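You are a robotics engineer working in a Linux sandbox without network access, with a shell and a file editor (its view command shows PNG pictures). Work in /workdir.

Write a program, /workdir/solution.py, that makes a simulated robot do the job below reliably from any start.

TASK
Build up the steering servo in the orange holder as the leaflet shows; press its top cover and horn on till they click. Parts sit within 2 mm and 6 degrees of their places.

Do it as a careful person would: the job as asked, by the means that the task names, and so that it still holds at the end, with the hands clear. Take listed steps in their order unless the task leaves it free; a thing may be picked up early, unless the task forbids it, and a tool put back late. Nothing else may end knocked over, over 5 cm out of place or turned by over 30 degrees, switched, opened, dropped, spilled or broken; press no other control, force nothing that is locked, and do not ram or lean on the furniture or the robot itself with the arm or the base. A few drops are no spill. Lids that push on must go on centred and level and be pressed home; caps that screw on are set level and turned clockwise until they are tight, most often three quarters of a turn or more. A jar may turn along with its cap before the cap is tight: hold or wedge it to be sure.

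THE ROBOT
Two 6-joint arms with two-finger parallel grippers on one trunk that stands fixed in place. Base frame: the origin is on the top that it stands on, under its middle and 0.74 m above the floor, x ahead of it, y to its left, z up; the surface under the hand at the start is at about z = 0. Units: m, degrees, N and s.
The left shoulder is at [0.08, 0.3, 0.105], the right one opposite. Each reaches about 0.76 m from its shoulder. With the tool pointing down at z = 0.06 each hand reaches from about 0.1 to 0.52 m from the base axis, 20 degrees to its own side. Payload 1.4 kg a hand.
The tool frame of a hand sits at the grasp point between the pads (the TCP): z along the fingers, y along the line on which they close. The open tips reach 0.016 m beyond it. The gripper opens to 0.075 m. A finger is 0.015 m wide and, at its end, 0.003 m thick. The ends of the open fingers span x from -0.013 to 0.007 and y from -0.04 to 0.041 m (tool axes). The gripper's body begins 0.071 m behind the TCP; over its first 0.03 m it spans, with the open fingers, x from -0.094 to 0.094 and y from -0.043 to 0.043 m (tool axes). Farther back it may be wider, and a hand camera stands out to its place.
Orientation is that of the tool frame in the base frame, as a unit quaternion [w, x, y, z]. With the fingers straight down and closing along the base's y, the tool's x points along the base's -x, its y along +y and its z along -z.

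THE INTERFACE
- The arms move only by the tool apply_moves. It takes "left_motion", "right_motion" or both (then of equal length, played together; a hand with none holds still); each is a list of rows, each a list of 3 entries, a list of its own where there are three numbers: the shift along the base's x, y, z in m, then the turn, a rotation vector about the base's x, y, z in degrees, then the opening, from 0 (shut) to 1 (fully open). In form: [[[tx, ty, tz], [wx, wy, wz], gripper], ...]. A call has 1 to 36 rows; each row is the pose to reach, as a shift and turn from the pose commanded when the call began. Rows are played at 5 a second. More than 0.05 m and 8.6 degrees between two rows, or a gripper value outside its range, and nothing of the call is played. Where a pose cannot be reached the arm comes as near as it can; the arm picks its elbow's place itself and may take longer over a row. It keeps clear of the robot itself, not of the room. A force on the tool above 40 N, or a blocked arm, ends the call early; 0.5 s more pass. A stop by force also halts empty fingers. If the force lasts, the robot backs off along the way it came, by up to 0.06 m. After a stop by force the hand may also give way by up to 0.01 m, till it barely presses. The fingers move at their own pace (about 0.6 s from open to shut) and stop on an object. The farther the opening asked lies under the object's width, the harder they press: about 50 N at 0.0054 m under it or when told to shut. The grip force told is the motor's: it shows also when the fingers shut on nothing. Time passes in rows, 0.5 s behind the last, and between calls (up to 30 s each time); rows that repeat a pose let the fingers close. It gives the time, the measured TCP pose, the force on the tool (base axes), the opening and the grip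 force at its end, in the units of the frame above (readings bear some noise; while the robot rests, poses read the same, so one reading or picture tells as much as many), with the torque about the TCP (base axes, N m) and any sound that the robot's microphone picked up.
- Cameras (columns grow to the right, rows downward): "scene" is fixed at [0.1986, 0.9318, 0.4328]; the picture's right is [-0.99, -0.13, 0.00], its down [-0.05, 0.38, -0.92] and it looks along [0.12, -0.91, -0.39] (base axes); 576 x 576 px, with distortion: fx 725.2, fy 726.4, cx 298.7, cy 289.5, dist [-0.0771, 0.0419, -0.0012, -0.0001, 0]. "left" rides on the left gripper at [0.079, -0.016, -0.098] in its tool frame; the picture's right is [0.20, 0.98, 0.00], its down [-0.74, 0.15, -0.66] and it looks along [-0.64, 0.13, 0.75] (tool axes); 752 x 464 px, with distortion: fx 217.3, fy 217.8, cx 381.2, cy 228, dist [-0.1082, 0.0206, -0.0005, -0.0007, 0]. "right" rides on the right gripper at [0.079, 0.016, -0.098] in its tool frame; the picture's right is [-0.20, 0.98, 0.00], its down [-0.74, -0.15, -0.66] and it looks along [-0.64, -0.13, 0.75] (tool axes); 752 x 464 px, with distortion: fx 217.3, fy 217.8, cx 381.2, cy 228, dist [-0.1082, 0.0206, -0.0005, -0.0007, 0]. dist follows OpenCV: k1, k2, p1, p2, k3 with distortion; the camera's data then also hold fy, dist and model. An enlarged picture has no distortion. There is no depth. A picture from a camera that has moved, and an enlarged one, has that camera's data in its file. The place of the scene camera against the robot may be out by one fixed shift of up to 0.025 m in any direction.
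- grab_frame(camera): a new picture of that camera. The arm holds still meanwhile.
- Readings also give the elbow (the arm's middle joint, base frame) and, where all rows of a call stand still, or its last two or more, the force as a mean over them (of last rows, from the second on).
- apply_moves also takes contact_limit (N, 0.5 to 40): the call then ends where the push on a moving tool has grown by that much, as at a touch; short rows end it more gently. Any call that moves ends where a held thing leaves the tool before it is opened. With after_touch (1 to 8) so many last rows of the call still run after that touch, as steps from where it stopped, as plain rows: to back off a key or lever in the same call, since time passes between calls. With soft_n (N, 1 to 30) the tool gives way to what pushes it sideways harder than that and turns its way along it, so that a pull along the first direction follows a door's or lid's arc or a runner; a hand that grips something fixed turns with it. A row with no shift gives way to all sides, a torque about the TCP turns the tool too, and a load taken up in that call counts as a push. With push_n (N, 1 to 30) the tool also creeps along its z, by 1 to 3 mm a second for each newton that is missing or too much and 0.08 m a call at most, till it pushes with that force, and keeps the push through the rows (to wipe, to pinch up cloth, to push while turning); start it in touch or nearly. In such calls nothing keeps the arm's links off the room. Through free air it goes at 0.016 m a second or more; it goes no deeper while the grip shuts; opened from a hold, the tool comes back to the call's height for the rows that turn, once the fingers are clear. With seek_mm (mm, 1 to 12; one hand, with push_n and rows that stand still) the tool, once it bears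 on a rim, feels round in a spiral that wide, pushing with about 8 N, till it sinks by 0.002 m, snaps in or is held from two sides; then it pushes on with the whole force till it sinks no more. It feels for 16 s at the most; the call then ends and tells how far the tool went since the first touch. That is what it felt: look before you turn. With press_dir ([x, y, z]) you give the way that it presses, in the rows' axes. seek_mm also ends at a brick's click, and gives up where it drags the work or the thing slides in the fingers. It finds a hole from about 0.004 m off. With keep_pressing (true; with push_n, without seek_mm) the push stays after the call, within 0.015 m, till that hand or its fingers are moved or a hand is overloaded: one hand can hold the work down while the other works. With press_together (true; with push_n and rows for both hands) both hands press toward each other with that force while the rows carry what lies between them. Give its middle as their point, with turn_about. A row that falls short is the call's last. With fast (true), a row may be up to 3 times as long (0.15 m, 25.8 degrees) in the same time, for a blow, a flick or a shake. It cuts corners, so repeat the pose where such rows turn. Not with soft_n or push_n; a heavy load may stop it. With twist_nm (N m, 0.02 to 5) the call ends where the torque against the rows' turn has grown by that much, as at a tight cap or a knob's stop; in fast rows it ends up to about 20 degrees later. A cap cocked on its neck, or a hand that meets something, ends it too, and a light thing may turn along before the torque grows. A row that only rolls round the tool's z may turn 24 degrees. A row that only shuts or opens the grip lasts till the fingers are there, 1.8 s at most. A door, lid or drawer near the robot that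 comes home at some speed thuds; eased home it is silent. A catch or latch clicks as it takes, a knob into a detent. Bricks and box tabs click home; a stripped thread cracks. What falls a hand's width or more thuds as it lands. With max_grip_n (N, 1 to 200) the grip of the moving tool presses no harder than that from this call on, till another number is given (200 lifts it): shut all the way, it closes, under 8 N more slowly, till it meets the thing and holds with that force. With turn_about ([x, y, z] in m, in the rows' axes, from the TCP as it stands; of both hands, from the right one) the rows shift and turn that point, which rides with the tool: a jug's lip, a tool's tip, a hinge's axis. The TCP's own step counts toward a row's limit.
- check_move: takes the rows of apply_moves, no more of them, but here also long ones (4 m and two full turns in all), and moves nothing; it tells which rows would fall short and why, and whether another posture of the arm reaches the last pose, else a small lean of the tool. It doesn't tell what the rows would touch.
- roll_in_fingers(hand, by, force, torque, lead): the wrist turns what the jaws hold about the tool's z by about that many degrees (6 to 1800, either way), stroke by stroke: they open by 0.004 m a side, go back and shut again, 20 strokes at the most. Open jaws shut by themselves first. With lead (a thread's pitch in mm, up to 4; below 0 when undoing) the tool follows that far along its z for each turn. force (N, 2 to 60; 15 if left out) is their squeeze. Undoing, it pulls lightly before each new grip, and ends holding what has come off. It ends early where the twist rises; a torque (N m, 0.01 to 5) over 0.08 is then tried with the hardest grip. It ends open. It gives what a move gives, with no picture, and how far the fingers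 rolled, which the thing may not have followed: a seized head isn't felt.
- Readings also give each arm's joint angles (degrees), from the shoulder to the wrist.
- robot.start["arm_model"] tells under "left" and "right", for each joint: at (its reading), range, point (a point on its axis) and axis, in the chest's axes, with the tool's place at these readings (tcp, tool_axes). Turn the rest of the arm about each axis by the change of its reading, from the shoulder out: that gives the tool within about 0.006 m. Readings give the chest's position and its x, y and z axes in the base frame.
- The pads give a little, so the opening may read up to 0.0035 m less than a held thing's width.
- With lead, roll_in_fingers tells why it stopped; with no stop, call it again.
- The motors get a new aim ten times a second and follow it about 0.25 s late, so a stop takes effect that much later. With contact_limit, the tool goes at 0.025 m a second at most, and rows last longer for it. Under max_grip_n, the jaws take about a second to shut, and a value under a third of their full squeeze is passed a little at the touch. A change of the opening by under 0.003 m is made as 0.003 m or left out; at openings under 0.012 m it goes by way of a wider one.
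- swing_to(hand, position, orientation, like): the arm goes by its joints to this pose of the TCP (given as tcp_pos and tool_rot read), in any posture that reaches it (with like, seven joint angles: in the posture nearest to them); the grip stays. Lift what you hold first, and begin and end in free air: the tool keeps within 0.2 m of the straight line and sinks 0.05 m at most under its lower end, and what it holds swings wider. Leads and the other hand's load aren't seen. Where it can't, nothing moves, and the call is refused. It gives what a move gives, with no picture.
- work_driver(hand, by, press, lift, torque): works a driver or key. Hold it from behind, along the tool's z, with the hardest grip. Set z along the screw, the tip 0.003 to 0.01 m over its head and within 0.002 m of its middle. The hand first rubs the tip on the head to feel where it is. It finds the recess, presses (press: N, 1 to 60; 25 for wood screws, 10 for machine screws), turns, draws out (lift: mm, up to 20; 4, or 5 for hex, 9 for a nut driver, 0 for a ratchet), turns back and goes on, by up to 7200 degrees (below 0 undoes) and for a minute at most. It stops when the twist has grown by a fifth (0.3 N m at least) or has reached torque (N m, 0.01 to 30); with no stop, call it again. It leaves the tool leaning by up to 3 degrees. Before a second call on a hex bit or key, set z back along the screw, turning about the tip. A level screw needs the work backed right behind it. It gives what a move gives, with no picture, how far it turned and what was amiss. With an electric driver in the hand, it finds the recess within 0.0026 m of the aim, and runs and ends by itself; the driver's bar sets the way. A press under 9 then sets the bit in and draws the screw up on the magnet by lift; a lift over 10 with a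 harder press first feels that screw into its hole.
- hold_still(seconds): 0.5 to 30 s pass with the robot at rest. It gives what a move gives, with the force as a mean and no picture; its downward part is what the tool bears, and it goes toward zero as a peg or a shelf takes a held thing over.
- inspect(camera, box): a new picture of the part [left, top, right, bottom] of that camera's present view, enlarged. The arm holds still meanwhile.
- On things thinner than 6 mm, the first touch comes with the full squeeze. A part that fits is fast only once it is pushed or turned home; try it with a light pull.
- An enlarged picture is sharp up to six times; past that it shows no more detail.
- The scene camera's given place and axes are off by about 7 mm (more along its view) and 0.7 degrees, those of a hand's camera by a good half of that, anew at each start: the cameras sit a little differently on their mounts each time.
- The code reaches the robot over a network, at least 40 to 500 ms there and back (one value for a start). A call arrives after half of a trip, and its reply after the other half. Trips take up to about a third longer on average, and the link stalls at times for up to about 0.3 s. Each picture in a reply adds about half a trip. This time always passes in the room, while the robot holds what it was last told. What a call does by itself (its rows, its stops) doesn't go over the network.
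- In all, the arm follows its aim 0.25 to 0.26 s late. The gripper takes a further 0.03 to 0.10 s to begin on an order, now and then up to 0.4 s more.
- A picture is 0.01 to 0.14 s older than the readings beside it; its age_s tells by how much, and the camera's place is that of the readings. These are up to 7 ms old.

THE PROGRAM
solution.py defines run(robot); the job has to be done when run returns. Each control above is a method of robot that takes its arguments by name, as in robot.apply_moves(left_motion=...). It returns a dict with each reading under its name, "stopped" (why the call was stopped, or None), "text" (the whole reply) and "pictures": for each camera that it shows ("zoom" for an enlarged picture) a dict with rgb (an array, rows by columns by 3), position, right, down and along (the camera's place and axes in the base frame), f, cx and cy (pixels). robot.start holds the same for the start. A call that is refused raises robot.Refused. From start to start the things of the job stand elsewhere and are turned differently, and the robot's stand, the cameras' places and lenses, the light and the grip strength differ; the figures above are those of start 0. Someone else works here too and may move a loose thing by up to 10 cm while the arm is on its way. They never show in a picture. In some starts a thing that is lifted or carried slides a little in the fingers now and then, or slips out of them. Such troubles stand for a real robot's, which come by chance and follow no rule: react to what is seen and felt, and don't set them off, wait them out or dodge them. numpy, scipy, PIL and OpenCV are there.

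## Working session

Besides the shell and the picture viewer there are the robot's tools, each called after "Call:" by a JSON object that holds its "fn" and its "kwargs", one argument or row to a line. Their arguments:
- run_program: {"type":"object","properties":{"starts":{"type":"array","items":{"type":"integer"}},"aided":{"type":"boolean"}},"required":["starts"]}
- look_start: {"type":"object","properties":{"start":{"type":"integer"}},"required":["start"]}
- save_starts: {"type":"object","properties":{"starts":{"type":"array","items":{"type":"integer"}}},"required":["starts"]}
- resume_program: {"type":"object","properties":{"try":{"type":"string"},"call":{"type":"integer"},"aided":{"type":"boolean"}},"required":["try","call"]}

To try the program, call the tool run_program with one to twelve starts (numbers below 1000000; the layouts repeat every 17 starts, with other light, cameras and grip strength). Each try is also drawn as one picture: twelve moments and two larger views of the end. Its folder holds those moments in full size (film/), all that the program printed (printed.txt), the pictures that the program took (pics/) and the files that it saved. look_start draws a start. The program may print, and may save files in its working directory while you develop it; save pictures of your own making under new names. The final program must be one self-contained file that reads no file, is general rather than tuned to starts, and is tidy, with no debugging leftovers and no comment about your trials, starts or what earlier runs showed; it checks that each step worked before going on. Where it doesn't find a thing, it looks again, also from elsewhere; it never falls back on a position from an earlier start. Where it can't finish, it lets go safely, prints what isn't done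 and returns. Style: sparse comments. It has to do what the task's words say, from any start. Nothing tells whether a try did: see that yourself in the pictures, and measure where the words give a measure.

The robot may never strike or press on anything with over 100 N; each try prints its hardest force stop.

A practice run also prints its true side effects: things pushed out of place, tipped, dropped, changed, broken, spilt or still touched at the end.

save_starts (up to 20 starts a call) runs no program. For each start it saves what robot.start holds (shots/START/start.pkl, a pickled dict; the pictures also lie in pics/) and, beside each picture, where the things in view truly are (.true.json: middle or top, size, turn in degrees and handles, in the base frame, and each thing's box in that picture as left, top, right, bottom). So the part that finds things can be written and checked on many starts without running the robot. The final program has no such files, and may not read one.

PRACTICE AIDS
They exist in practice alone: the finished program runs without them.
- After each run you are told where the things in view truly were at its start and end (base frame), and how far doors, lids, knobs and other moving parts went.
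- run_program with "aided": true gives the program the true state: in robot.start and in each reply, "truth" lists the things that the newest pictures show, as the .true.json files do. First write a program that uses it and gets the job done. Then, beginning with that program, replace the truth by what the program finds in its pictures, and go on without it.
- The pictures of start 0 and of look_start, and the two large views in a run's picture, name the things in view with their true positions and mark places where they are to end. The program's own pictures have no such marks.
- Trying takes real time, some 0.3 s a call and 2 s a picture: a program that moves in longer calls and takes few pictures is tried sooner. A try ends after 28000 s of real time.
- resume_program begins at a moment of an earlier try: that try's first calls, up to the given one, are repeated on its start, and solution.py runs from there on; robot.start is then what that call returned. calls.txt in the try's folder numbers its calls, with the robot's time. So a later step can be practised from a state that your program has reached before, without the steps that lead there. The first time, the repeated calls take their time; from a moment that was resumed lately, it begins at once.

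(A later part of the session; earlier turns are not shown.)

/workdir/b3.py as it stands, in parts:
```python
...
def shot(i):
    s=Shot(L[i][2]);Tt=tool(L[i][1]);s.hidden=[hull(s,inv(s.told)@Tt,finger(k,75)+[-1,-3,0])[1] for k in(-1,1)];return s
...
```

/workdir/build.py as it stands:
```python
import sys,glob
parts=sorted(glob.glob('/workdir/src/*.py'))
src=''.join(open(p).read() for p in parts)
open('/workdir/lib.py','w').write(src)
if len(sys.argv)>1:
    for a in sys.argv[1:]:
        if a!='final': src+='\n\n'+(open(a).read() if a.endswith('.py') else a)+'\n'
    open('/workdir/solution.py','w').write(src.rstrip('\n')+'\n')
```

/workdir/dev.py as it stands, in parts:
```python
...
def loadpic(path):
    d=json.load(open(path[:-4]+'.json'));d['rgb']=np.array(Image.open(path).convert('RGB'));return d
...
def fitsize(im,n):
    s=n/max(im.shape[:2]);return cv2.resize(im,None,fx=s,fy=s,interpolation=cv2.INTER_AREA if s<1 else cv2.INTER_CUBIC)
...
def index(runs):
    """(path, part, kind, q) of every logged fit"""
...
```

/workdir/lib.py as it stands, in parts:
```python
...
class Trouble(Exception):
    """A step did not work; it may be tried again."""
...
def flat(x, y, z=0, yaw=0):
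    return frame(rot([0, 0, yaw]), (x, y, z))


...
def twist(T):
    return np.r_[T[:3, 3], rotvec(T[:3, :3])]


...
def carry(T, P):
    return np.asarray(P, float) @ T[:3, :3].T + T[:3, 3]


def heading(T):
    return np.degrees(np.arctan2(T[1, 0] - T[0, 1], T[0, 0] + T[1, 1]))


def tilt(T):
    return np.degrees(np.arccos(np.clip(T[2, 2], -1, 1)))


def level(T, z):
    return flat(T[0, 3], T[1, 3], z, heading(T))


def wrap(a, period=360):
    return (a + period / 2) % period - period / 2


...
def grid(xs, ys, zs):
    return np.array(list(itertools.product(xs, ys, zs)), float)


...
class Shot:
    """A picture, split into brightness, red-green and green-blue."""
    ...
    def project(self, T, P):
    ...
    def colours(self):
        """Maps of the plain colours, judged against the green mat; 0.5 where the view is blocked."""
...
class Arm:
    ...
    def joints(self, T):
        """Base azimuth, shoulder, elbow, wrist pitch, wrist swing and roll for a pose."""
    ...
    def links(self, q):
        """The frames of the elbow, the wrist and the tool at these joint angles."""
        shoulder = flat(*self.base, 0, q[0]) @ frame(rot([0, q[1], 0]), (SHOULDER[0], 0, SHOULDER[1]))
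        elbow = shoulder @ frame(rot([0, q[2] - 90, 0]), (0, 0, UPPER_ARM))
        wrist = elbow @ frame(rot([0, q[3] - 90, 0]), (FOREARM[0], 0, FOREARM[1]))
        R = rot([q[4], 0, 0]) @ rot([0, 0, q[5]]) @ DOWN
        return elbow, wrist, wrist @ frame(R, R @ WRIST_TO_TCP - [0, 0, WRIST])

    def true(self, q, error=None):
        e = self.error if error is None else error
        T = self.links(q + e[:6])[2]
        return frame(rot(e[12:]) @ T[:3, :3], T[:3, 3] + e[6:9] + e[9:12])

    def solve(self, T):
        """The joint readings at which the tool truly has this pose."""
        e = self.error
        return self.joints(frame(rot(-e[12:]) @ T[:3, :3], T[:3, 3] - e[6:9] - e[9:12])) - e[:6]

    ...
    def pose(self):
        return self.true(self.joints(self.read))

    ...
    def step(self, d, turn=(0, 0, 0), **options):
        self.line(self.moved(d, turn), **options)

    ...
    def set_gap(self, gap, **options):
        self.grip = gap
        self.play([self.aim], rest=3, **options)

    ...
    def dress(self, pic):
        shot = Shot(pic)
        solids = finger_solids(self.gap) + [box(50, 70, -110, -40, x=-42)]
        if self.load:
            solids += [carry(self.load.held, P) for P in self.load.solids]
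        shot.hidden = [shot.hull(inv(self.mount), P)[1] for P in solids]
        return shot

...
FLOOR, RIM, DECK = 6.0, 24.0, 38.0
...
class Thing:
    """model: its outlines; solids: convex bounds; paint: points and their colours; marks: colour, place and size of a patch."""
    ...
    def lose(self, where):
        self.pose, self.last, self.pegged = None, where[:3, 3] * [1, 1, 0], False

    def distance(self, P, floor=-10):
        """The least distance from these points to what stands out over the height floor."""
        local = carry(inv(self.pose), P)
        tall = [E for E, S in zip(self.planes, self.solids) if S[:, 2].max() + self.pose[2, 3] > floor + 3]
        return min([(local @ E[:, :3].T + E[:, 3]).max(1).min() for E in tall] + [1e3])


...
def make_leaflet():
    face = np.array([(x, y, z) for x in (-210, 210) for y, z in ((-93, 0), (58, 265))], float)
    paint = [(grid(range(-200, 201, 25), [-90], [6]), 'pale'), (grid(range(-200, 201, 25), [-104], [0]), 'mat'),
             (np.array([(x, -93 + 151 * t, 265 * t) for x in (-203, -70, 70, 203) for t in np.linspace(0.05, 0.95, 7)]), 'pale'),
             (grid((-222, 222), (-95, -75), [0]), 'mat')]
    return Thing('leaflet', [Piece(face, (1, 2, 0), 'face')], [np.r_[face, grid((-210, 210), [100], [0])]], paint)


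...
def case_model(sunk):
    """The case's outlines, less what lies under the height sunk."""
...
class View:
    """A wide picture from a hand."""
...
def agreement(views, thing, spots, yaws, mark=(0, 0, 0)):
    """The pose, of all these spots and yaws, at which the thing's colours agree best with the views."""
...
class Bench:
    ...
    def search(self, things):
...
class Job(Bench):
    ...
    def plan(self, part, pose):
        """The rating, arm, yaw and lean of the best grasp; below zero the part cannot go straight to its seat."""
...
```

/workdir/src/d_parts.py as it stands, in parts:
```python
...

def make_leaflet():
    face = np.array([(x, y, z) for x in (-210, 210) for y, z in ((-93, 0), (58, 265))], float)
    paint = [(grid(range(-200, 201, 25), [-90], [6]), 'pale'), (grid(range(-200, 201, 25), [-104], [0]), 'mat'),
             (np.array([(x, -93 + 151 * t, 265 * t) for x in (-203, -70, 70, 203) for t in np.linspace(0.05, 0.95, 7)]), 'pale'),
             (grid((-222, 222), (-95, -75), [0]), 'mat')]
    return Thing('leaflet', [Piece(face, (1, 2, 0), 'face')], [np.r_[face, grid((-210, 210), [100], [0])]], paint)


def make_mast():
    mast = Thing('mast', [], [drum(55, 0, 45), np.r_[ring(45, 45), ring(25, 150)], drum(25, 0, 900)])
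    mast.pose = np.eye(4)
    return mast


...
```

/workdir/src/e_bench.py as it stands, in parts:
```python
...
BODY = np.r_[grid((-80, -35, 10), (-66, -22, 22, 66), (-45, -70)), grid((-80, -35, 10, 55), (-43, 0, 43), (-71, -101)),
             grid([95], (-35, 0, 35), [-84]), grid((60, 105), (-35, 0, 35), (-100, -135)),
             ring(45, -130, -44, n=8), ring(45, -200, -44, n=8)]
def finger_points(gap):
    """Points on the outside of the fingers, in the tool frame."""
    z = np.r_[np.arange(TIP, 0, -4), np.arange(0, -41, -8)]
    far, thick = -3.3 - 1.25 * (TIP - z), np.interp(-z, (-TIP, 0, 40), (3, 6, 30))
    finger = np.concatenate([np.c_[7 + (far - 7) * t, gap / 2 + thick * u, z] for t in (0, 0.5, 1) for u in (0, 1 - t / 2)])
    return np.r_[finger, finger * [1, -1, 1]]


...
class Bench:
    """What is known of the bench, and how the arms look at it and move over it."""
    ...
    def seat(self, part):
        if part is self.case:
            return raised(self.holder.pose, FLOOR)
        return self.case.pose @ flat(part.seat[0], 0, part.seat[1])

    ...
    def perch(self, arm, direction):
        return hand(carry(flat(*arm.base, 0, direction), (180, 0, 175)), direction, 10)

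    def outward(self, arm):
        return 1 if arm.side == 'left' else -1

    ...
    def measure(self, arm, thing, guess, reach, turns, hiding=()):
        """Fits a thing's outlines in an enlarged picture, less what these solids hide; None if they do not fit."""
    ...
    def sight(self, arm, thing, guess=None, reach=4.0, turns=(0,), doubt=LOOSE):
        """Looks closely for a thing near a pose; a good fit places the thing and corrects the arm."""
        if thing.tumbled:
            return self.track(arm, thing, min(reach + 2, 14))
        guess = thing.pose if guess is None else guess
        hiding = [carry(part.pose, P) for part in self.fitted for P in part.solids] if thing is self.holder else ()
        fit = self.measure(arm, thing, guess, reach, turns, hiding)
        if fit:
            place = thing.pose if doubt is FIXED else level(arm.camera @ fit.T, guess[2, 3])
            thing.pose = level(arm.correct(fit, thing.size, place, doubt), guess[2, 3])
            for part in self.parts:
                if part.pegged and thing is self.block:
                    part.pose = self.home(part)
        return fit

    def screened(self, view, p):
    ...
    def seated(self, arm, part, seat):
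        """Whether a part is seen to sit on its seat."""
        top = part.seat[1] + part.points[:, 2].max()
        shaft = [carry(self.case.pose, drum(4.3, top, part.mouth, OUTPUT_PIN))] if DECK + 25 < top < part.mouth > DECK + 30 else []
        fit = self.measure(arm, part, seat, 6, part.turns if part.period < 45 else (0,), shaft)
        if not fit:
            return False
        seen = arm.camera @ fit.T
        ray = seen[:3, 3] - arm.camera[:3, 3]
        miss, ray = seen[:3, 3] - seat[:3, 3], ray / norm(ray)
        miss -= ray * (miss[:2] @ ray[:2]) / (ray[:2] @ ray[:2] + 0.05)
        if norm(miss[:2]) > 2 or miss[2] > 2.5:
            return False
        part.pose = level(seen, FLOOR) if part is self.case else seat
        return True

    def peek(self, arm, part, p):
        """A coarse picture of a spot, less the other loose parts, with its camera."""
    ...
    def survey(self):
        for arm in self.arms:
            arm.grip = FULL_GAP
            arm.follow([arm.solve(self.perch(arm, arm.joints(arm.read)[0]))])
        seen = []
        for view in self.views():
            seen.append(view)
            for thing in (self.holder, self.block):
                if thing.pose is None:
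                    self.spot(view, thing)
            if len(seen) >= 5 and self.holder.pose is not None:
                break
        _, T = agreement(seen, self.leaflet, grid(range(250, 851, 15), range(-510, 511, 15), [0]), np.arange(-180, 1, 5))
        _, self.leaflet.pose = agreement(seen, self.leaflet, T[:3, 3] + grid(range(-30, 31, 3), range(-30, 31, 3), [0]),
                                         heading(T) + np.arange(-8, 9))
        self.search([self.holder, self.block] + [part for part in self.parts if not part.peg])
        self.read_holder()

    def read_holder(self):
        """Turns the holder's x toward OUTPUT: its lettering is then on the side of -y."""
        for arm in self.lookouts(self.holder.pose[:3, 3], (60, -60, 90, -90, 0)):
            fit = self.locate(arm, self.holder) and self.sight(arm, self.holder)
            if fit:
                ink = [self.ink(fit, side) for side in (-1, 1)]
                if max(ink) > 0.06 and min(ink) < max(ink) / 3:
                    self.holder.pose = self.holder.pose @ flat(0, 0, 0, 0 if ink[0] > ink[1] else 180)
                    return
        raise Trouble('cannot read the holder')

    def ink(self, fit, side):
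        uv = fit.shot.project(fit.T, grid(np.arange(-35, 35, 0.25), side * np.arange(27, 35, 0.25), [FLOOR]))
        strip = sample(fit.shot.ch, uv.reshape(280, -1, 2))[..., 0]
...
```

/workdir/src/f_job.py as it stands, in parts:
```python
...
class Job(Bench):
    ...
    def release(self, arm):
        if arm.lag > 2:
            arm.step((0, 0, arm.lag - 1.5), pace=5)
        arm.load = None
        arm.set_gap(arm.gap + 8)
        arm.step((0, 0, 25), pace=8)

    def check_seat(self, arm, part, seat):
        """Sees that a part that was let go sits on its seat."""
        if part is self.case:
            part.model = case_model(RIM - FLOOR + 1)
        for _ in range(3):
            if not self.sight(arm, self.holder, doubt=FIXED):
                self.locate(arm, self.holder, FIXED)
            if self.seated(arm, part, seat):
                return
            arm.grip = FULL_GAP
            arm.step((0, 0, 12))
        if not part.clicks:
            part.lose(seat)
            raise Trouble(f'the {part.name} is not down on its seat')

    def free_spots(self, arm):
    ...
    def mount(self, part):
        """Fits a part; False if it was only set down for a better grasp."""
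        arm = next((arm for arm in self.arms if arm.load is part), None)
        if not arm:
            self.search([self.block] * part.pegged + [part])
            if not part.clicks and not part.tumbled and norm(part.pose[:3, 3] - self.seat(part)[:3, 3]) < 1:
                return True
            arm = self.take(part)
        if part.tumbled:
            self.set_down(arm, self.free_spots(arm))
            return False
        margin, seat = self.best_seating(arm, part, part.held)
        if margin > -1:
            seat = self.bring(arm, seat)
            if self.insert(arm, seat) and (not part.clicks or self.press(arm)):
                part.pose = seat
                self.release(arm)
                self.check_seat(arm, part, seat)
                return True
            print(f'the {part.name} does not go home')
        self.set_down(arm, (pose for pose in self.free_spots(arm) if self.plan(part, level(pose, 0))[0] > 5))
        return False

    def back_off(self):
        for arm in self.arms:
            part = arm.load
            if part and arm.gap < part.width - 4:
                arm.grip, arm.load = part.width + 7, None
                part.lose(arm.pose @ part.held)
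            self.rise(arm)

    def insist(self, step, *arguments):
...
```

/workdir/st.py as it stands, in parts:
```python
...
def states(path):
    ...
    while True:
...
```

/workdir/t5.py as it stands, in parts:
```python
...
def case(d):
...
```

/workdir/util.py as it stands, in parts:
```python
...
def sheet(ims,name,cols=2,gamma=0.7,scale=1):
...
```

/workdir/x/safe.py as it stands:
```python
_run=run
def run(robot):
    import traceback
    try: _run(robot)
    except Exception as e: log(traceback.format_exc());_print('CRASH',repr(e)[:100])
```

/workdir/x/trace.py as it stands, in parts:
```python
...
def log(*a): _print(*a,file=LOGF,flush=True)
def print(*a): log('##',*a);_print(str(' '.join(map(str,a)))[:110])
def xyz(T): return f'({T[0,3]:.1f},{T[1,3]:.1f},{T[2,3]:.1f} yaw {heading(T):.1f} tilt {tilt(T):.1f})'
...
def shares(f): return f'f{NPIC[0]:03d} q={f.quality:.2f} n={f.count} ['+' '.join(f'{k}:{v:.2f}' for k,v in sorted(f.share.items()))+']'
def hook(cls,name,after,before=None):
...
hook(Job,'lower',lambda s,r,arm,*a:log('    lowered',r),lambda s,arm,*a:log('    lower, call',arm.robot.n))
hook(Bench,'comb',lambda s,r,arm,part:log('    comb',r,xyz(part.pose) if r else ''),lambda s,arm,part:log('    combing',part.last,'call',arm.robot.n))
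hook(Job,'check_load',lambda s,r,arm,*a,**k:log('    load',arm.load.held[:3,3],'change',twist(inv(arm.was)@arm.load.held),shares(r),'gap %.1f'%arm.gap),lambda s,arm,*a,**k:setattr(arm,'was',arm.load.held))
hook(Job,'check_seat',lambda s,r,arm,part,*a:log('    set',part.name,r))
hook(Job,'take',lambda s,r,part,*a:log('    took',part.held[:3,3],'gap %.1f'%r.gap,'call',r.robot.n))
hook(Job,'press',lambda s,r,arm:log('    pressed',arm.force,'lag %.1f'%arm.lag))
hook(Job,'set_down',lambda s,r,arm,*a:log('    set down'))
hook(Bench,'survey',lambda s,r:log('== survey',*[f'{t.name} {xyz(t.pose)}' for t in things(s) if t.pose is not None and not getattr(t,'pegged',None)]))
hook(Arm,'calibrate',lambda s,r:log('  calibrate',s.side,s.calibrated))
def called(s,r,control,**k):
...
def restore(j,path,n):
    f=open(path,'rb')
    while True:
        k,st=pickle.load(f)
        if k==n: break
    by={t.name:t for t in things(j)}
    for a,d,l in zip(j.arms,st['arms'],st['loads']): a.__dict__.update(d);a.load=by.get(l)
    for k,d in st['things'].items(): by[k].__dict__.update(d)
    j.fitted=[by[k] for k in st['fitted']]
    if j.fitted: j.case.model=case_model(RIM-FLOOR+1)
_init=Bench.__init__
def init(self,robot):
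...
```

```bash
cd /workdir && python3 - <<'E'
p='src/e_bench.py';s=open(p).read()
s=s.replace('''        fit = self.measure(arm, part, seat, 6, part.turns if part.period < 45 else (0,), shaft)
''','''        thing = Thing(part.name, case_model(RIM - FLOOR + 1), part.solids) if part is self.case else part
        fit = self.measure(arm, thing, seat, 6, part.turns if part.period < 45 else (0,), shaft)
''')
s=s.replace('''        part.pose = level(seen, FLOOR) if part is self.case else seat
        return True
''','''        part.pose = level(seen, FLOOR) if part is self.case else seat
        self.fitted.append(part)
        return True
''')
s=s.replace('"""Whether a part is seen to sit on its seat."""','"""Counts a part as fitted if it is seen to sit on its seat."""')
open(p,'w').write(s)
p='src/f_job.py';s=open(p).read()
s=s.replace('''        if part is self.case:
            part.model = case_model(RIM - FLOOR + 1)
''','')
s=s.replace('''        if not part.clicks:
            part.lose(seat)
            raise Trouble(f'the {part.name} is not down on its seat')
''','''        part.lose(seat)
        raise Trouble(f'the {part.name} is not down on its seat')
''')
s=s.replace('''            if not part.clicks and not part.tumbled and norm(part.pose[:3, 3] - self.seat(part)[:3, 3]) < 1:
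                return True
''','''            if part in self.fitted:
                return True
''')
s=s.replace('''                part.pose = seat
                self.release(arm)
                self.check_seat(arm, part, seat)
                return True
''','''                part.pose = seat
                if part.clicks:
                    self.fitted.append(part)
                self.release(arm)
                if not part.clicks:
                    self.check_seat(arm, part, seat)
                return True
''')
s=s.replace('''        if arm.lag > 2:
            arm.step((0, 0, arm.lag - 1.5), pace=5)
        arm.load = None
''','''        arm.load = None
        if arm.lag > 2:
            arm.step((0, 0, arm.lag - 1.5), pace=5)
''')
s=s.replace('''                arm.grip, arm.load = part.width + 7, None
                part.lose(arm.pose @ part.held)
''','''                arm.load = None
                part.lose(arm.pose @ part.held)
            if not arm.load and not arm.grip:
                arm.set_gap(arm.gap + 8)
''')
s=s.replace('''            for part in self.parts:
                if not self.insist(self.mount, part):
                    break
                self.fitted.append(part)
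''','''            for part in self.parts:
                if not self.insist(self.mount, part):
                    break
''')
open(p,'w').write(s)
p='x/trace.py';s=open(p).read()
s=s.replace("    if j.fitted: j.case.model=case_model(RIM-FLOOR+1)\n","")
s=s.replace("lambda s,r,arm,part:log('    comb',r,xyz(part.pose) if r else ''),lambda s,arm,part:log(","lambda s,r,arm,part,*a:log('    comb',r,xyz(part.pose) if r else ''),lambda s,arm,part,*a:log(")
s=s.replace("log('    set',part.name,r))","log('    set',part.name))")
s=s.replace("log('    pressed',arm.force","log('    pressed',r,arm.force")
s=s.replace("hook(Arm,'calibrate'","""hook(Bench,'track',lambda s,r,arm,part,*a:log(f'  {arm.side[0]} track {"ok" if r else "NO"}',xyz(part.pose),shares(LAST[0])))
hook(Bench,'examine',lambda s,r,part,p:log('    examined',p,'->',r.place,'q %.2f m %.0f'%(r.quality,r.merit),xyz(r.pose) if r.pose is not None else ''))
_recognise=recognise
def recognise(part,looks,p,reach):
    f=_recognise(part,looks,p,reach)
    if len(looks)==1 and f.quality>.5: log('      peek',p,'->',f.place,'q %.2f m %.0f tilt %.0f'%(f.quality,f.merit,tilt(f.pose)))
    return f
hook(Arm,'calibrate'""")
open(p,'w').write(s)
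E
python3 build.py
cat > lf.py <<'E'
from dev import *
import os
class R:
    Refused=Exception
def load(run):
    n=int(run.split('start')[1])%17
    r=R();r.start=pickle.load(open(f'shots/{n}/start.pkl','rb'));f=open(f'runs/{run}/states.pkl','rb')
    while True:
        k,st=pickle.load(f)
        if st['things']['leaflet']['pose'] is not None: break
    b=Bench(r);views=[]
    f=open(f'runs/{run}/states.pkl','rb');S={}
    while True:
        j,s=pickle.load(f);S[j]=s
        if j>=k: break
    for a,d in zip(b.arms,st['arms']): a.__dict__.update(d)
    for p in sorted(glob.glob(f'runs/{run}/pics/*_left.png')+glob.glob(f'runs/{run}/pics/*_right.png')):
        c=int(os.path.basename(p)[:3])
        if not 0<c<=k: continue
        i=int('right' in p);a=b.arms[i];v=View.__new__(View);v.arm=a;v.q=a.joints(S[c]['arms'][i]['read']);v.shot=a.dress(loadpic(p));v.colours=v.shot.colours();views.append(v)
    t=[t for g in glob.glob(f'shots/{n}/pics/*.true.json') for t in json.load(open(g))['things'] if 'leaflet' in t['name']][0]
    return b,views,t,st['things']['leaflet']['pose']
RUNS=['021_start17']+[f'018_start{i}' for i in range(1,13)]+[f'021_start{i}' for i in (13,14,15,16,18,19,3,4,6,9,12)]
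def truepose(t,est):
    T=flat(t['centre'][0]*1e3,t['centre'][1]*1e3,0,t['yaw'])
    return T if abs(wrap(heading(T)-heading(est)))<90 else T@flat(0,0,0,180)
if __name__=='__main__':
    for run in RUNS[:17]:
        b,views,t,est=load(run);T=truepose(t,est);b.leaflet.pose=T
        cl=[[int(min(b.leaflet.distance(carry(a.true(q),np.r_[finger_points(75),BODY])),b.leaflet.distance(np.linspace(*[x[:3,3] for x in a.links(q)[:2]],6))-40)) for d in (-10,-35,-60,-85,25,15) for q in [a.solve(b.perch(a,d*b.outward(a)))]] for a in b.arms]
        print(run,len(views),t['centre'][:2],t['size'],t['yaw'],twist(inv(T)@est)[[0,1,5]].round(0),cl)
E
python3 lf.py
```

```text
021_start17 4 [0.562, 0.001] [0.42, 0.193, 0.265] -126.0 [ -1. -12.   1.] [[319, 321, 317, 353, 384, 358], [115, 112, 177, 245, 215, 177]]
018_start1 4 [0.496, -0.098] [0.42, 0.193, 0.265] -132.0 [ 19. -11.  -1.] [[332, 324, 322, 348, 409, 380], [49, 92, 158, 215, 95, 59]]
018_start2 4 [0.579, -0.127] [0.42, 0.193, 0.265] -81.0 [-83. -19.  -3.] [[222, 225, 290, 360, 273, 248], [284, 282, 321, 395, 290, 281]]
018_start3 4 [0.521, -0.047] [0.42, 0.193, 0.265] -140.0 [61.  1.  8.] [[319, 297, 298, 311, 411, 378], [64, 61, 114, 169, 139, 107]]
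018_start4 4 [0.543, 0.045] [0.42, 0.193, 0.265] -126.0 [141.  11.   8.] [[283, 285, 281, 318, 348, 322], [126, 122, 152, 209, 240, 201]]
018_start5 4 [0.465, -0.055] [0.42, 0.193, 0.265] -132.0 [14.  6. -1.] [[287, 278, 277, 303, 364, 335], [34, 48, 113, 170, 106, 70]]
018_start6 4 [0.501, -0.047] [0.42, 0.193, 0.265] -134.0 [-15.  -9.   3.] [[306, 295, 294, 317, 388, 358], [57, 59, 123, 189, 134, 99]]
018_start7 4 [0.5, 0.014] [0.42, 0.193, 0.265] -117.0 [-27.  -2.   3.] [[262, 264, 274, 324, 308, 287], [97, 98, 171, 238, 194, 152]]
018_start8 4 [0.548, 0.182] [0.42, 0.193, 0.265] -95.0 [-11. -23.   4.] [[243, 248, 293, 367, 248, 241], [220, 216, 276, 348, 304, 275]]
018_start9 4 [0.635, 0.088] [0.42, 0.193, 0.265] -132.0 [-3. -4.  2.] [[314, 305, 304, 330, 391, 362], [224, 203, 204, 254, 326, 290]]
018_start10 4 [0.596, 0.083] [0.42, 0.193, 0.265] -115.0 [36.  6. -4.] [[311, 311, 324, 377, 352, 332], [170, 177, 230, 298, 296, 254]]
018_start11 4 [0.516, -0.032] [0.42, 0.193, 0.265] -134.0 [70. -6.  2.] [[307, 295, 294, 317, 388, 358], [70, 65, 123, 189, 155, 120]]
018_start12 4 [0.501, -0.1] [0.42, 0.193, 0.265] -132.0 [ 27. -18.   0.] [[336, 328, 326, 353, 414, 385], [53, 97, 163, 220, 97, 60]]
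021_start13 3 [0.555, -0.034] [0.42, 0.193, 0.265] -141.0 [-1. -4.  2.] [[328, 305, 306, 318, 422, 389], [90, 93, 132, 179, 172, 141]]
021_start14 4 [0.527, -0.02] [0.42, 0.193, 0.265] -149.0 [-5.  1. -1.] [[295, 259, 262, 260, 393, 366], [76, 79, 90, 159, 139, 112]]
021_start15 4 [0.495, -0.102] [0.42, 0.193, 0.265] -133.0 [ -5. -12.   5.] [[335, 325, 324, 348, 414, 385], [47, 90, 156, 212, 91, 55]]
021_start16 4 [0.472, -0.025] [0.42, 0.193, 0.265] -143.0 [17. -7. -1.] [[277, 250, 252, 260, 372, 340], [30, 34, 72, 123, 108, 78]]
```

```bash
cd /workdir && sed -i 's/c=int(os.path.basename(p)\[:3\])/c=int(os.path.basename(p)[:3])-1/' lf.py && cat util.py | head -30; cat > lf2.py <<'E'
from lf import *
import sys
ims=[]
for run in sys.argv[1:]:
    b,views,t,est=load(run);T=truepose(t,est)
    for v in views[:3]:
        im=v.shot.rgb.copy();m=np.dstack([v.colours['pale'],v.colours['mat'],v.colours['pale']*0])*255
        both=[im,m.astype(np.uint8)]
        F=b.leaflet.model[0].P[[0,1,3,2,0]];P=np.concatenate([np.linspace(a,c,30) for a,c in zip(F,F[1:])])
        for x in both:
            for pose,col in((T,(0,255,255)),(est,(255,0,255))):
                for uv in v.shot.project(inv(v.camera)@pose,P): cv2.circle(x,tuple(np.int32(np.clip(uv,-999,999)).tolist()),2,col,-1)
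        ims.append(fitsize(np.vstack(both),560))
sheet(ims,'a',3,1)
E
python3 lf2.py 018_start4 018_start2
```

```text
import numpy as np, pickle, cv2
from PIL import Image
def sheet(ims,name,cols=2,gamma=0.7,scale=1):
    h=max(i.shape[0] for i in ims);w=max(i.shape[1] for i in ims)
    rows=(len(ims)+cols-1)//cols
    W=np.zeros((rows*h,cols*w,3),np.uint8)
    for j,i in enumerate(ims):
        if i.ndim==2: i=np.dstack([i]*3)
        W[j//cols*h:j//cols*h+i.shape[0],j%cols*w:j%cols*w+i.shape[1]]=(255*(i/255.)**gamma)
    if scale!=1: W=cv2.resize(W,None,fx=scale,fy=scale,interpolation=cv2.INTER_AREA if scale<1 else cv2.INTER_CUBIC)
    Image.fromarray(W).save('/workdir/pics/'+name+'.png')
```

View /workdir/pics/a.png

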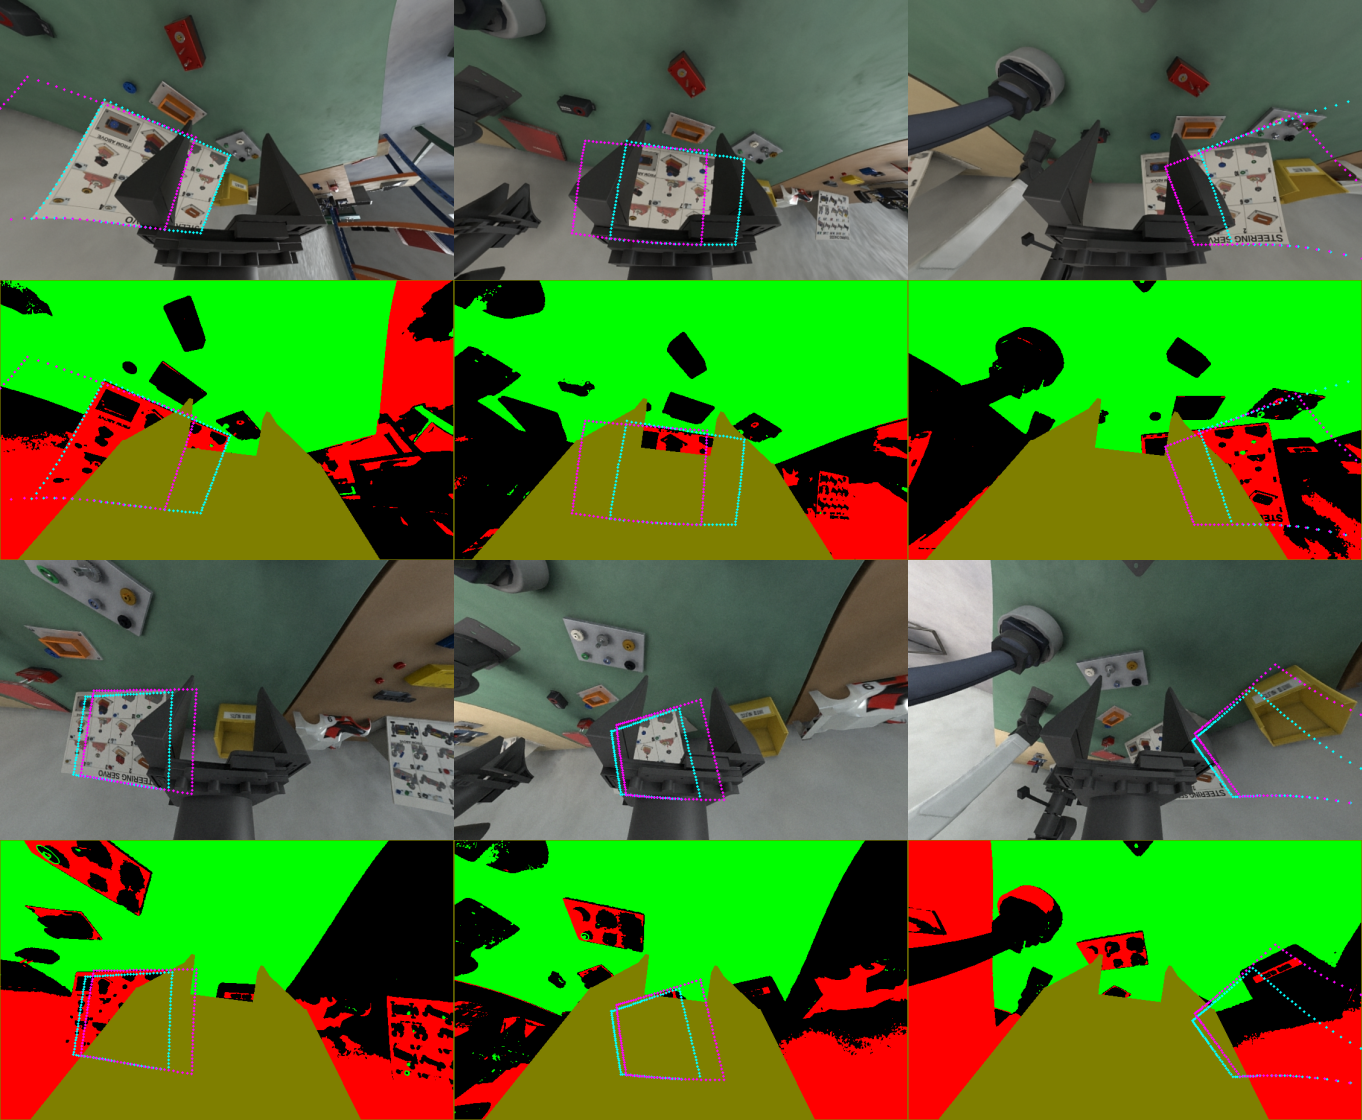

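```bash
cd /workdir && python3 - <<'E'
s=open('lf.py').read()
s=s.replace("        if not 0<c<=k: continue\n","        if c<0 or len(views)>=5: continue\n")
s=s.replace("v.q=a.joints(S[c]['arms'][i]['read']);v.shot=a.dress(loadpic(p));","v.shot=a.dress(loadpic(p));v.q=a.joints(v.shot.told@inv(Shot(loadpic(f'runs/{run}/pics/000_{a.side}.png')).told)@S[0]['arms'][i]['read']);")
s=s.replace("        if not 0<c<=k: continue\n","")
open('lf.py','w').write(s)
E
cat > lf3.py <<'E'
from lf import *
import time
D=[]
for run in RUNS:
    b,views,t,est=load(run);T=truepose(t,est)
    D.append((run,[(v.camera,v.shot) for v in views],T,est))
    sc=[agreement(views,b.leaflet,X[None,:3,3],np.array([heading(X)]))[0] for X in (T,est)]
    s2,T2=agreement(views,b.leaflet,T[:3,3]+grid(range(-30,31,3),range(-30,31,3),[0]),heading(T)+np.arange(-8,9))
    print(run,len(views),twist(inv(T)@est)[[0,1,5]].round(0),np.round(sc,3),'local',twist(inv(T)@T2)[[0,1,5]].round(0),round(s2,3))
pickle.dump(D,open('/tmp/lf.pkl','wb'))
E
python3 lf3.py; python3 lf2.py 018_start4 018_start2
```

```text
021_start17 5 [ -1. -12.   1.] [0.55 0.69] local [ -2. -13.   1.] 0.697
018_start1 5 [ 19. -11.  -1.] [0.54 0.63] local [ 21. -10.   0.] 0.632
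018_start2 5 [-83. -19.  -3.] [0.5  0.64] local [ 14. -24.  -3.] 0.659
018_start3 5 [61.  1.  8.] [0.71 0.68] local [ 2. -2.  1.] 0.732
018_start4 5 [141.  11.   8.] [0.68 0.67] local [1. 8. 1.] 0.73
018_start5 5 [14.  6. -1.] [0.63 0.71] local [13.  8.  0.] 0.712
018_start6 5 [-15.  -9.   3.] [0.51 0.67] local [-15. -10.   3.] 0.665
018_start7 5 [-27.  -2.   3.] [0.62 0.77] local [-27.  -0.   3.] 0.771
018_start8 5 [-11. -23.   4.] [0.54 0.67] local [-10. -22.   5.] 0.669
018_start9 5 [-3. -4.  2.] [0.69 0.72] local [-4. -4.  2.] 0.719
018_start10 5 [36.  6. -4.] [0.62 0.68] local [31.  5. -2.] 0.679
018_start11 5 [70. -6.  2.] [0.56 0.63] local [28. -3. -1.] 0.648
018_start12 5 [ 27. -18.   0.] [0.56 0.66] local [ 27. -16.   0.] 0.659
021_start13 5 [-1. -4.  2.] [0.66 0.71] local [ 0. -4.  2.] 0.721
021_start14 5 [-5.  1. -1.] [0.76 0.76] local [-3.  2. -1.] 0.77
021_start15 5 [ -5. -12.   5.] [0.55 0.69] local [ -7. -10.   5.] 0.686
021_start16 5 [17. -7. -1.] [0.57 0.75] local [16. -8. -1.] 0.755
021_start18 5 [21. -9. -1.] [0.59 0.72] local [ 21. -10.  -1.] 0.723
021_start19 5 [-110.  -15.   -3.] [0.49 0.64] local [ 18. -21.  -2.] 0.654
021_start3 5 [ 4. -2.  2.] [0.7  0.73] local [ 2. -2.  1.] 0.731
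021_start4 5 [-6.  8. -0.] [0.68 0.74] local [-1.  7.  1.] 0.744
021_start6 5 [ 32. -14.   8.] [0.51 0.62] local [-15. -10.   2.] 0.667
021_start9 5 [195.   0.  15.] [0.56 0.62] local [-14.  11.   0.] 0.631
021_start12 5 [ 28. -14.  -1.] [0.57 0.65] local [ 27. -16.   0.] 0.646
```

View /workdir/pics/a.png

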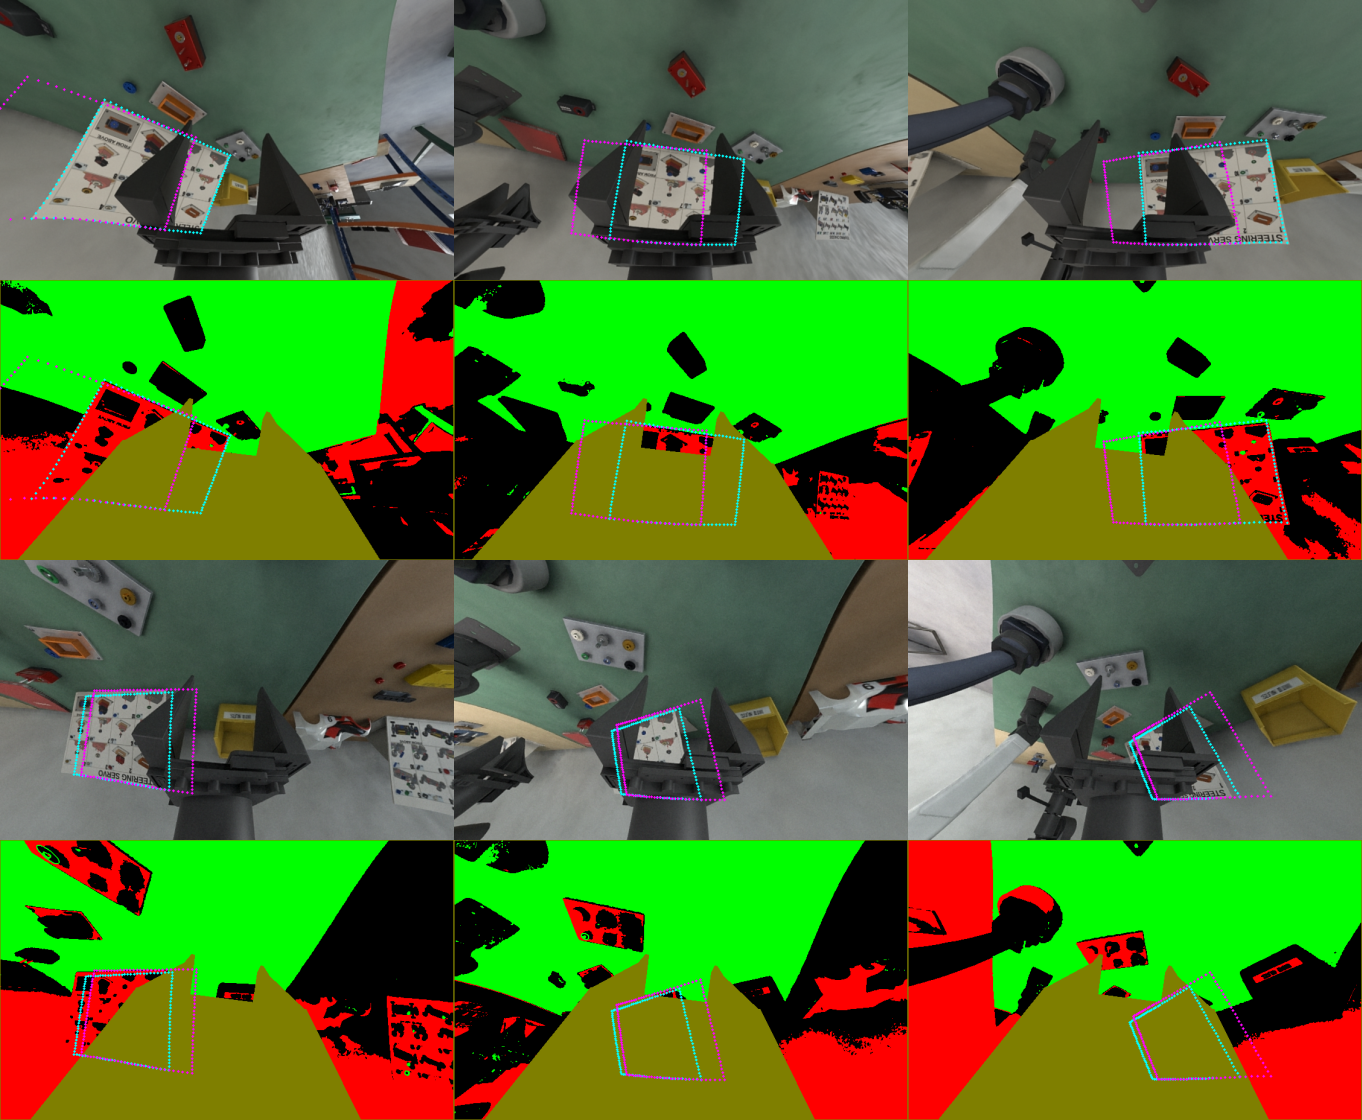

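```bash
cd /workdir && cat > lf4.py <<'E'
from lf import *
import time
D=pickle.load(open('/tmp/lf.pkl','rb'));L=make_leaflet()
class V: pass
out=[]
for run,vs,T,est in D:
    views=[]
    for c,s in vs: v=V();v.camera=c;v.shot=s;v.colours=s.colours();views.append(v)
    t0=time.time()
    _,X=agreement(views,L,grid(range(250,851,15),range(-510,511,15),[0]),np.arange(-180,1,5))
    for along,across,turn in ((240,48,16),(90,24,8),(24,12,4)):
        _,X=agreement(views,L,carry(X,grid(np.linspace(-along,along,25),np.linspace(-across,across,17)-93,[0])),heading(X)+np.linspace(-turn,turn,17),(0,-93,0))
    out.append(twist(inv(T)@X)[[0,1,5]].round(0).astype(int).tolist())
print(out,time.time()-t0)
E
python3 lf4.py
```

```text
[[-3, -12, 1], [21, -9, 0], [13, -23, -2], [2, -2, 1], [-1, 7, 1], [15, 7, 0], [-14, -10, 2], [-25, 0, 4], [-16, -20, 3], [-7, -4, 2], [35, 8, -3], [28, -2, 0], [27, -17, 0], [1, -5, 2], [-4, 2, -1], [-5, -12, 5], [17, -8, 0], [21, -9, -1], [18, -20, -2], [4, -2, 2], [0, 7, 1], [-15, -10, 2], [197, 8, 15], [28, -14, -1]] 3.7302403450012207
```

```bash
cd /workdir && cat > lf4.py <<'E'
from lf import *
import time
D=pickle.load(open('/tmp/lf.pkl','rb'));L=make_leaflet()
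class V: pass
face=lambda xs,ts:np.array([(x,-93+151*t,265*t) for x in xs for t in ts])
base=L.paint
paints={'more':base+[(face(range(-200,201,40),(0.04,0.1,0.2,0.35)),'other')],
 'wide':[(face(range(-200,201,25),(0.025,0.05)),'pale'),(grid(range(-200,201,25),(-104,-116),[0]),'mat'),(face((-203,-70,70,203),np.linspace(.05,.95,7)),'pale'),(grid((-222,-240,222,240),(-95,-75),[0]),'mat'),(face(range(-200,201,40),(0.04,0.1,0.2,0.35)),'other')]}
VS=[]
for run,vs,T,est in D:
    views=[]
    for c,s in vs: v=V();v.camera=c;v.shot=s;v.colours=s.colours();views.append(v)
    VS.append(views)
for name,L.paint in paints.items():
  out=[]
  for (run,vs,T,est),views in zip(D,VS):
    s0,X=agreement(views,L,grid(range(250,851,15),range(-510,511,15),[0]),np.arange(-180,1,5));c=twist(inv(T)@X)[[0,5]].round(0).astype(int).tolist()
    for along,across,turn in ((240,48,16),(90,24,8),(24,12,4)):
        _,X=agreement(views,L,carry(X,grid(np.linspace(-along,along,25),np.linspace(-across,across,17)-93,[0])),heading(X)+np.linspace(-turn,turn,17),(0,-93,0))
    out.append(str(c[0])+':'+','.join(map(str,twist(inv(T)@X)[[0,1,5]].round(0).astype(int).tolist())))
  print(name,*out)
E
python3 lf4.py
```

```text
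more 8:-3,-12,1 19:21,-11,0 -71:11,-22,-2 -1:2,-2,1 -4:0,7,1 7:15,7,0 -15:-14,-10,2 -17:-25,0,4 -11:-16,-20,3 -16:-7,-6,2 41:35,8,-3 70:27,-1,0 21:27,-16,0 1:1,-5,2 -9:-3,1,-1 -5:-5,-12,5 25:17,-9,0 19:21,-9,-1 -86:18,-21,-2 -1:2,-2,1 -4:0,7,1 -15:-14,-10,2 -15:-16,11,0 21:27,-15,0
wide -4:-2,-13,1 19:21,-11,0 18:15,-26,-3 -1:3,-4,0 -4:0,7,0 7:1,4,-1 -15:-13,-10,3 -17:-23,-2,4 -12:-15,-22,3 -16:-4,-11,2 41:39,-2,-1 27:28,-2,-1 21:27,-10,-2 1:1,-5,1 -9:0,-1,-2 -5:-5,-13,5 25:19,-11,1 19:21,-11,-1 3:16,-25,-2 -1:3,-4,0 -4:0,6,0 -15:-14,-12,2 -5:-16,-3,0 21:28,-13,-2
```

```bash
cd /workdir && python3 - <<'E'
p='src/d_parts.py';s=open(p).read()
a=s.index('def make_leaflet');b=s.index('def make_mast')
s=s[:a]+'''def make_leaflet():
    def face(xs, heights):
        return np.array([(x, -93 + 151 * h, 265 * h) for x in xs for h in heights])

    along = range(-200, 201, 25)
    paint = [(face(along, (0.025, 0.05)), 'pale'), (face((-203, -70, 70, 203), np.linspace(0.05, 0.95, 7)), 'pale'),
             (face(along[::2], (0.04, 0.1, 0.2, 0.35)), 'other'),
             (grid(along, (-104, -116), [0]), 'mat'), (grid((-240, -222, 222, 240), (-95, -75), [0]), 'mat')]
    return Thing('leaflet', [], [np.r_[face((-210, 210), (0, 1)), grid((-210, 210), [100], [0])]], paint)


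'''+s[b:]
open(p,'w').write(s)
E
python3 build.py; cat > lf5.py <<'E'
from lf import *
import re
for late in (0,1):
  out=[]
  for run in RUNS:
    b,views,t,est=load(run);T=truepose(t,est);L=b.leaflet
    if late:
        n=int(re.search(r'== plan.*call (\d+)',open(f'runs/{run}/log.txt').read()).group(1));f=open(f'runs/{run}/states.pkl','rb')
        while True:
            k,st=pickle.load(f)
            if k==n: break
        b.arms[0].__dict__.update(st['arms'][0]);b.arms[0].error[9:]=0
    _,X=agreement(views,L,grid(range(250,851,15),range(-510,511,15),[0]),np.arange(-180,1,5))
    _,X=agreement(views,L,X[:3,3]+grid(range(-30,31,3),range(-30,31,3),[0]),heading(X)+np.arange(-8,9))
    out.append(','.join(map(str,twist(inv(T)@X)[[0,1,5]].round(0).astype(int).tolist())))
  print(*out)
E
python3 lf5.py
```

```text
-4,-14,1 19,-11,-1 13,-25,-2 4,-6,1 -2,7,0 11,-1,2 -13,-11,3 -27,-2,4 -14,-23,2 -5,-10,3 42,-1,-1 30,-3,-1 28,-10,-2 1,-6,1 4,-1,0 -8,-14,5 20,-13,1 19,-11,-1 13,-25,-2 4,-6,1 0,5,0 -15,-9,3 -16,-3,0 28,-14,-2
-3,-10,1 17,-13,-1 13,-25,-2 -2,-4,2 -10,9,0 7,4,-2 -9,-7,3 -18,0,2 3,-13,0 -14,-6,2 23,6,0 13,1,-1 24,-5,-5 -3,-7,2 -7,-2,0 -3,-10,2 19,-15,1 19,-11,-1 13,-25,-2 -4,-7,1 -6,8,0 -11,-5,4 -9,-2,1 23,-14,-3
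```

```bash
cd /workdir && python3 - <<'E'
p='src/e_bench.py';s=open(p).read()
a=s.index("        _, T = agreement(seen, self.leaflet");b=s.index("    def read_holder")
s=s[:a]+'''        self.leaflet.pose = agreement(seen, self.leaflet, grid(range(250, 851, 15), range(-510, 511, 15), [0]), np.arange(-180, 1, 5))[1]
        self.adjust_leaflet(seen)
        self.search([self.holder, self.block] + [part for part in self.parts if not part.peg])
        self.adjust_leaflet(seen + [View(self.read_holder())])

    def adjust_leaflet(self, views):
        T, near = self.leaflet.pose, range(-30, 31, 3)
        self.leaflet.pose = agreement(views, self.leaflet, T[:3, 3] + grid(near, near, [0]), heading(T) + np.arange(-8, 9))[1]

'''+s[b:]
s=s.replace('''0 if ink[0] > ink[1] else 180)
                    return
''','''0 if ink[0] > ink[1] else 180)
                    return arm
''')
s=s.replace('''its lettering is then on the side of -y."""''','''its lettering is then on the side of -y. Gives the arm that read it."""''')
open(p,'w').write(s)
E
python3 build.py x/trace.py x/safe.py
```

```text
(no output)
```

Call:
{"fn": "run_program", "kwargs": {
  "starts": [13]
}}

```text
start 13: the program ran to its end; ended at 593 s after 369 calls; force stops 0; side effects: none; picture: runs/025_start13/film.png
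truly, at the start (base frame, m): servo case middle [0.176, 0.18, 0.03], turned -169.0 degrees; servo gear middle [0.488, 0.318, 0.024], turned -125.0 degrees; servo gear middle [0.547, 0.404, 0.025], turned -125.0 degrees; servo gear middle [0.59, 0.374, 0.025], turned -125.0 degrees; output gear middle [0.517, 0.361, 0.034], turned -125.0 degrees; ball bearing middle [0.56, 0.331, 0.023], turned -125.0 degrees; dust seal middle [0.53, 0.289, 0.022], turned -125.0 degrees; servo top cover middle [0.509, 0.156, 0.015], turned 63.0 degrees; servo horn middle [0.199, -0.004, 0.006], turned -51.0 degrees; notebook middle [0.262, -0.368, 0.007], turned -143.0 degrees; leaflet middle [0.555, -0.034, 0.133], turned -141.0 degrees
truly, at the end (base frame, m): servo case middle [0.388, 0.17, 0.036], turned -135.0 degrees; servo gear middle [0.389, 0.17, 0.048], turned 113.0 degrees; servo gear middle [0.377, 0.158, 0.053], turned 74.0 degrees; servo gear middle [0.389, 0.171, 0.058], turned 94.0 degrees; output gear middle [0.377, 0.158, 0.071], turned 4.0 degrees; ball bearing middle [0.377, 0.158, 0.067], turned 114.0 degrees; dust seal middle [0.377, 0.158, 0.075], turned 15.0 degrees; servo top cover middle [0.388, 0.17, 0.059], turned -134.0 degrees; servo horn middle [0.377, 0.158, 0.082], turned -90.0 degrees; notebook middle [0.262, -0.368, 0.007], turned -143.0 degrees; peg block middle [0.539, 0.346, 0.013], turned -125.0 degrees
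The servo is built.
```

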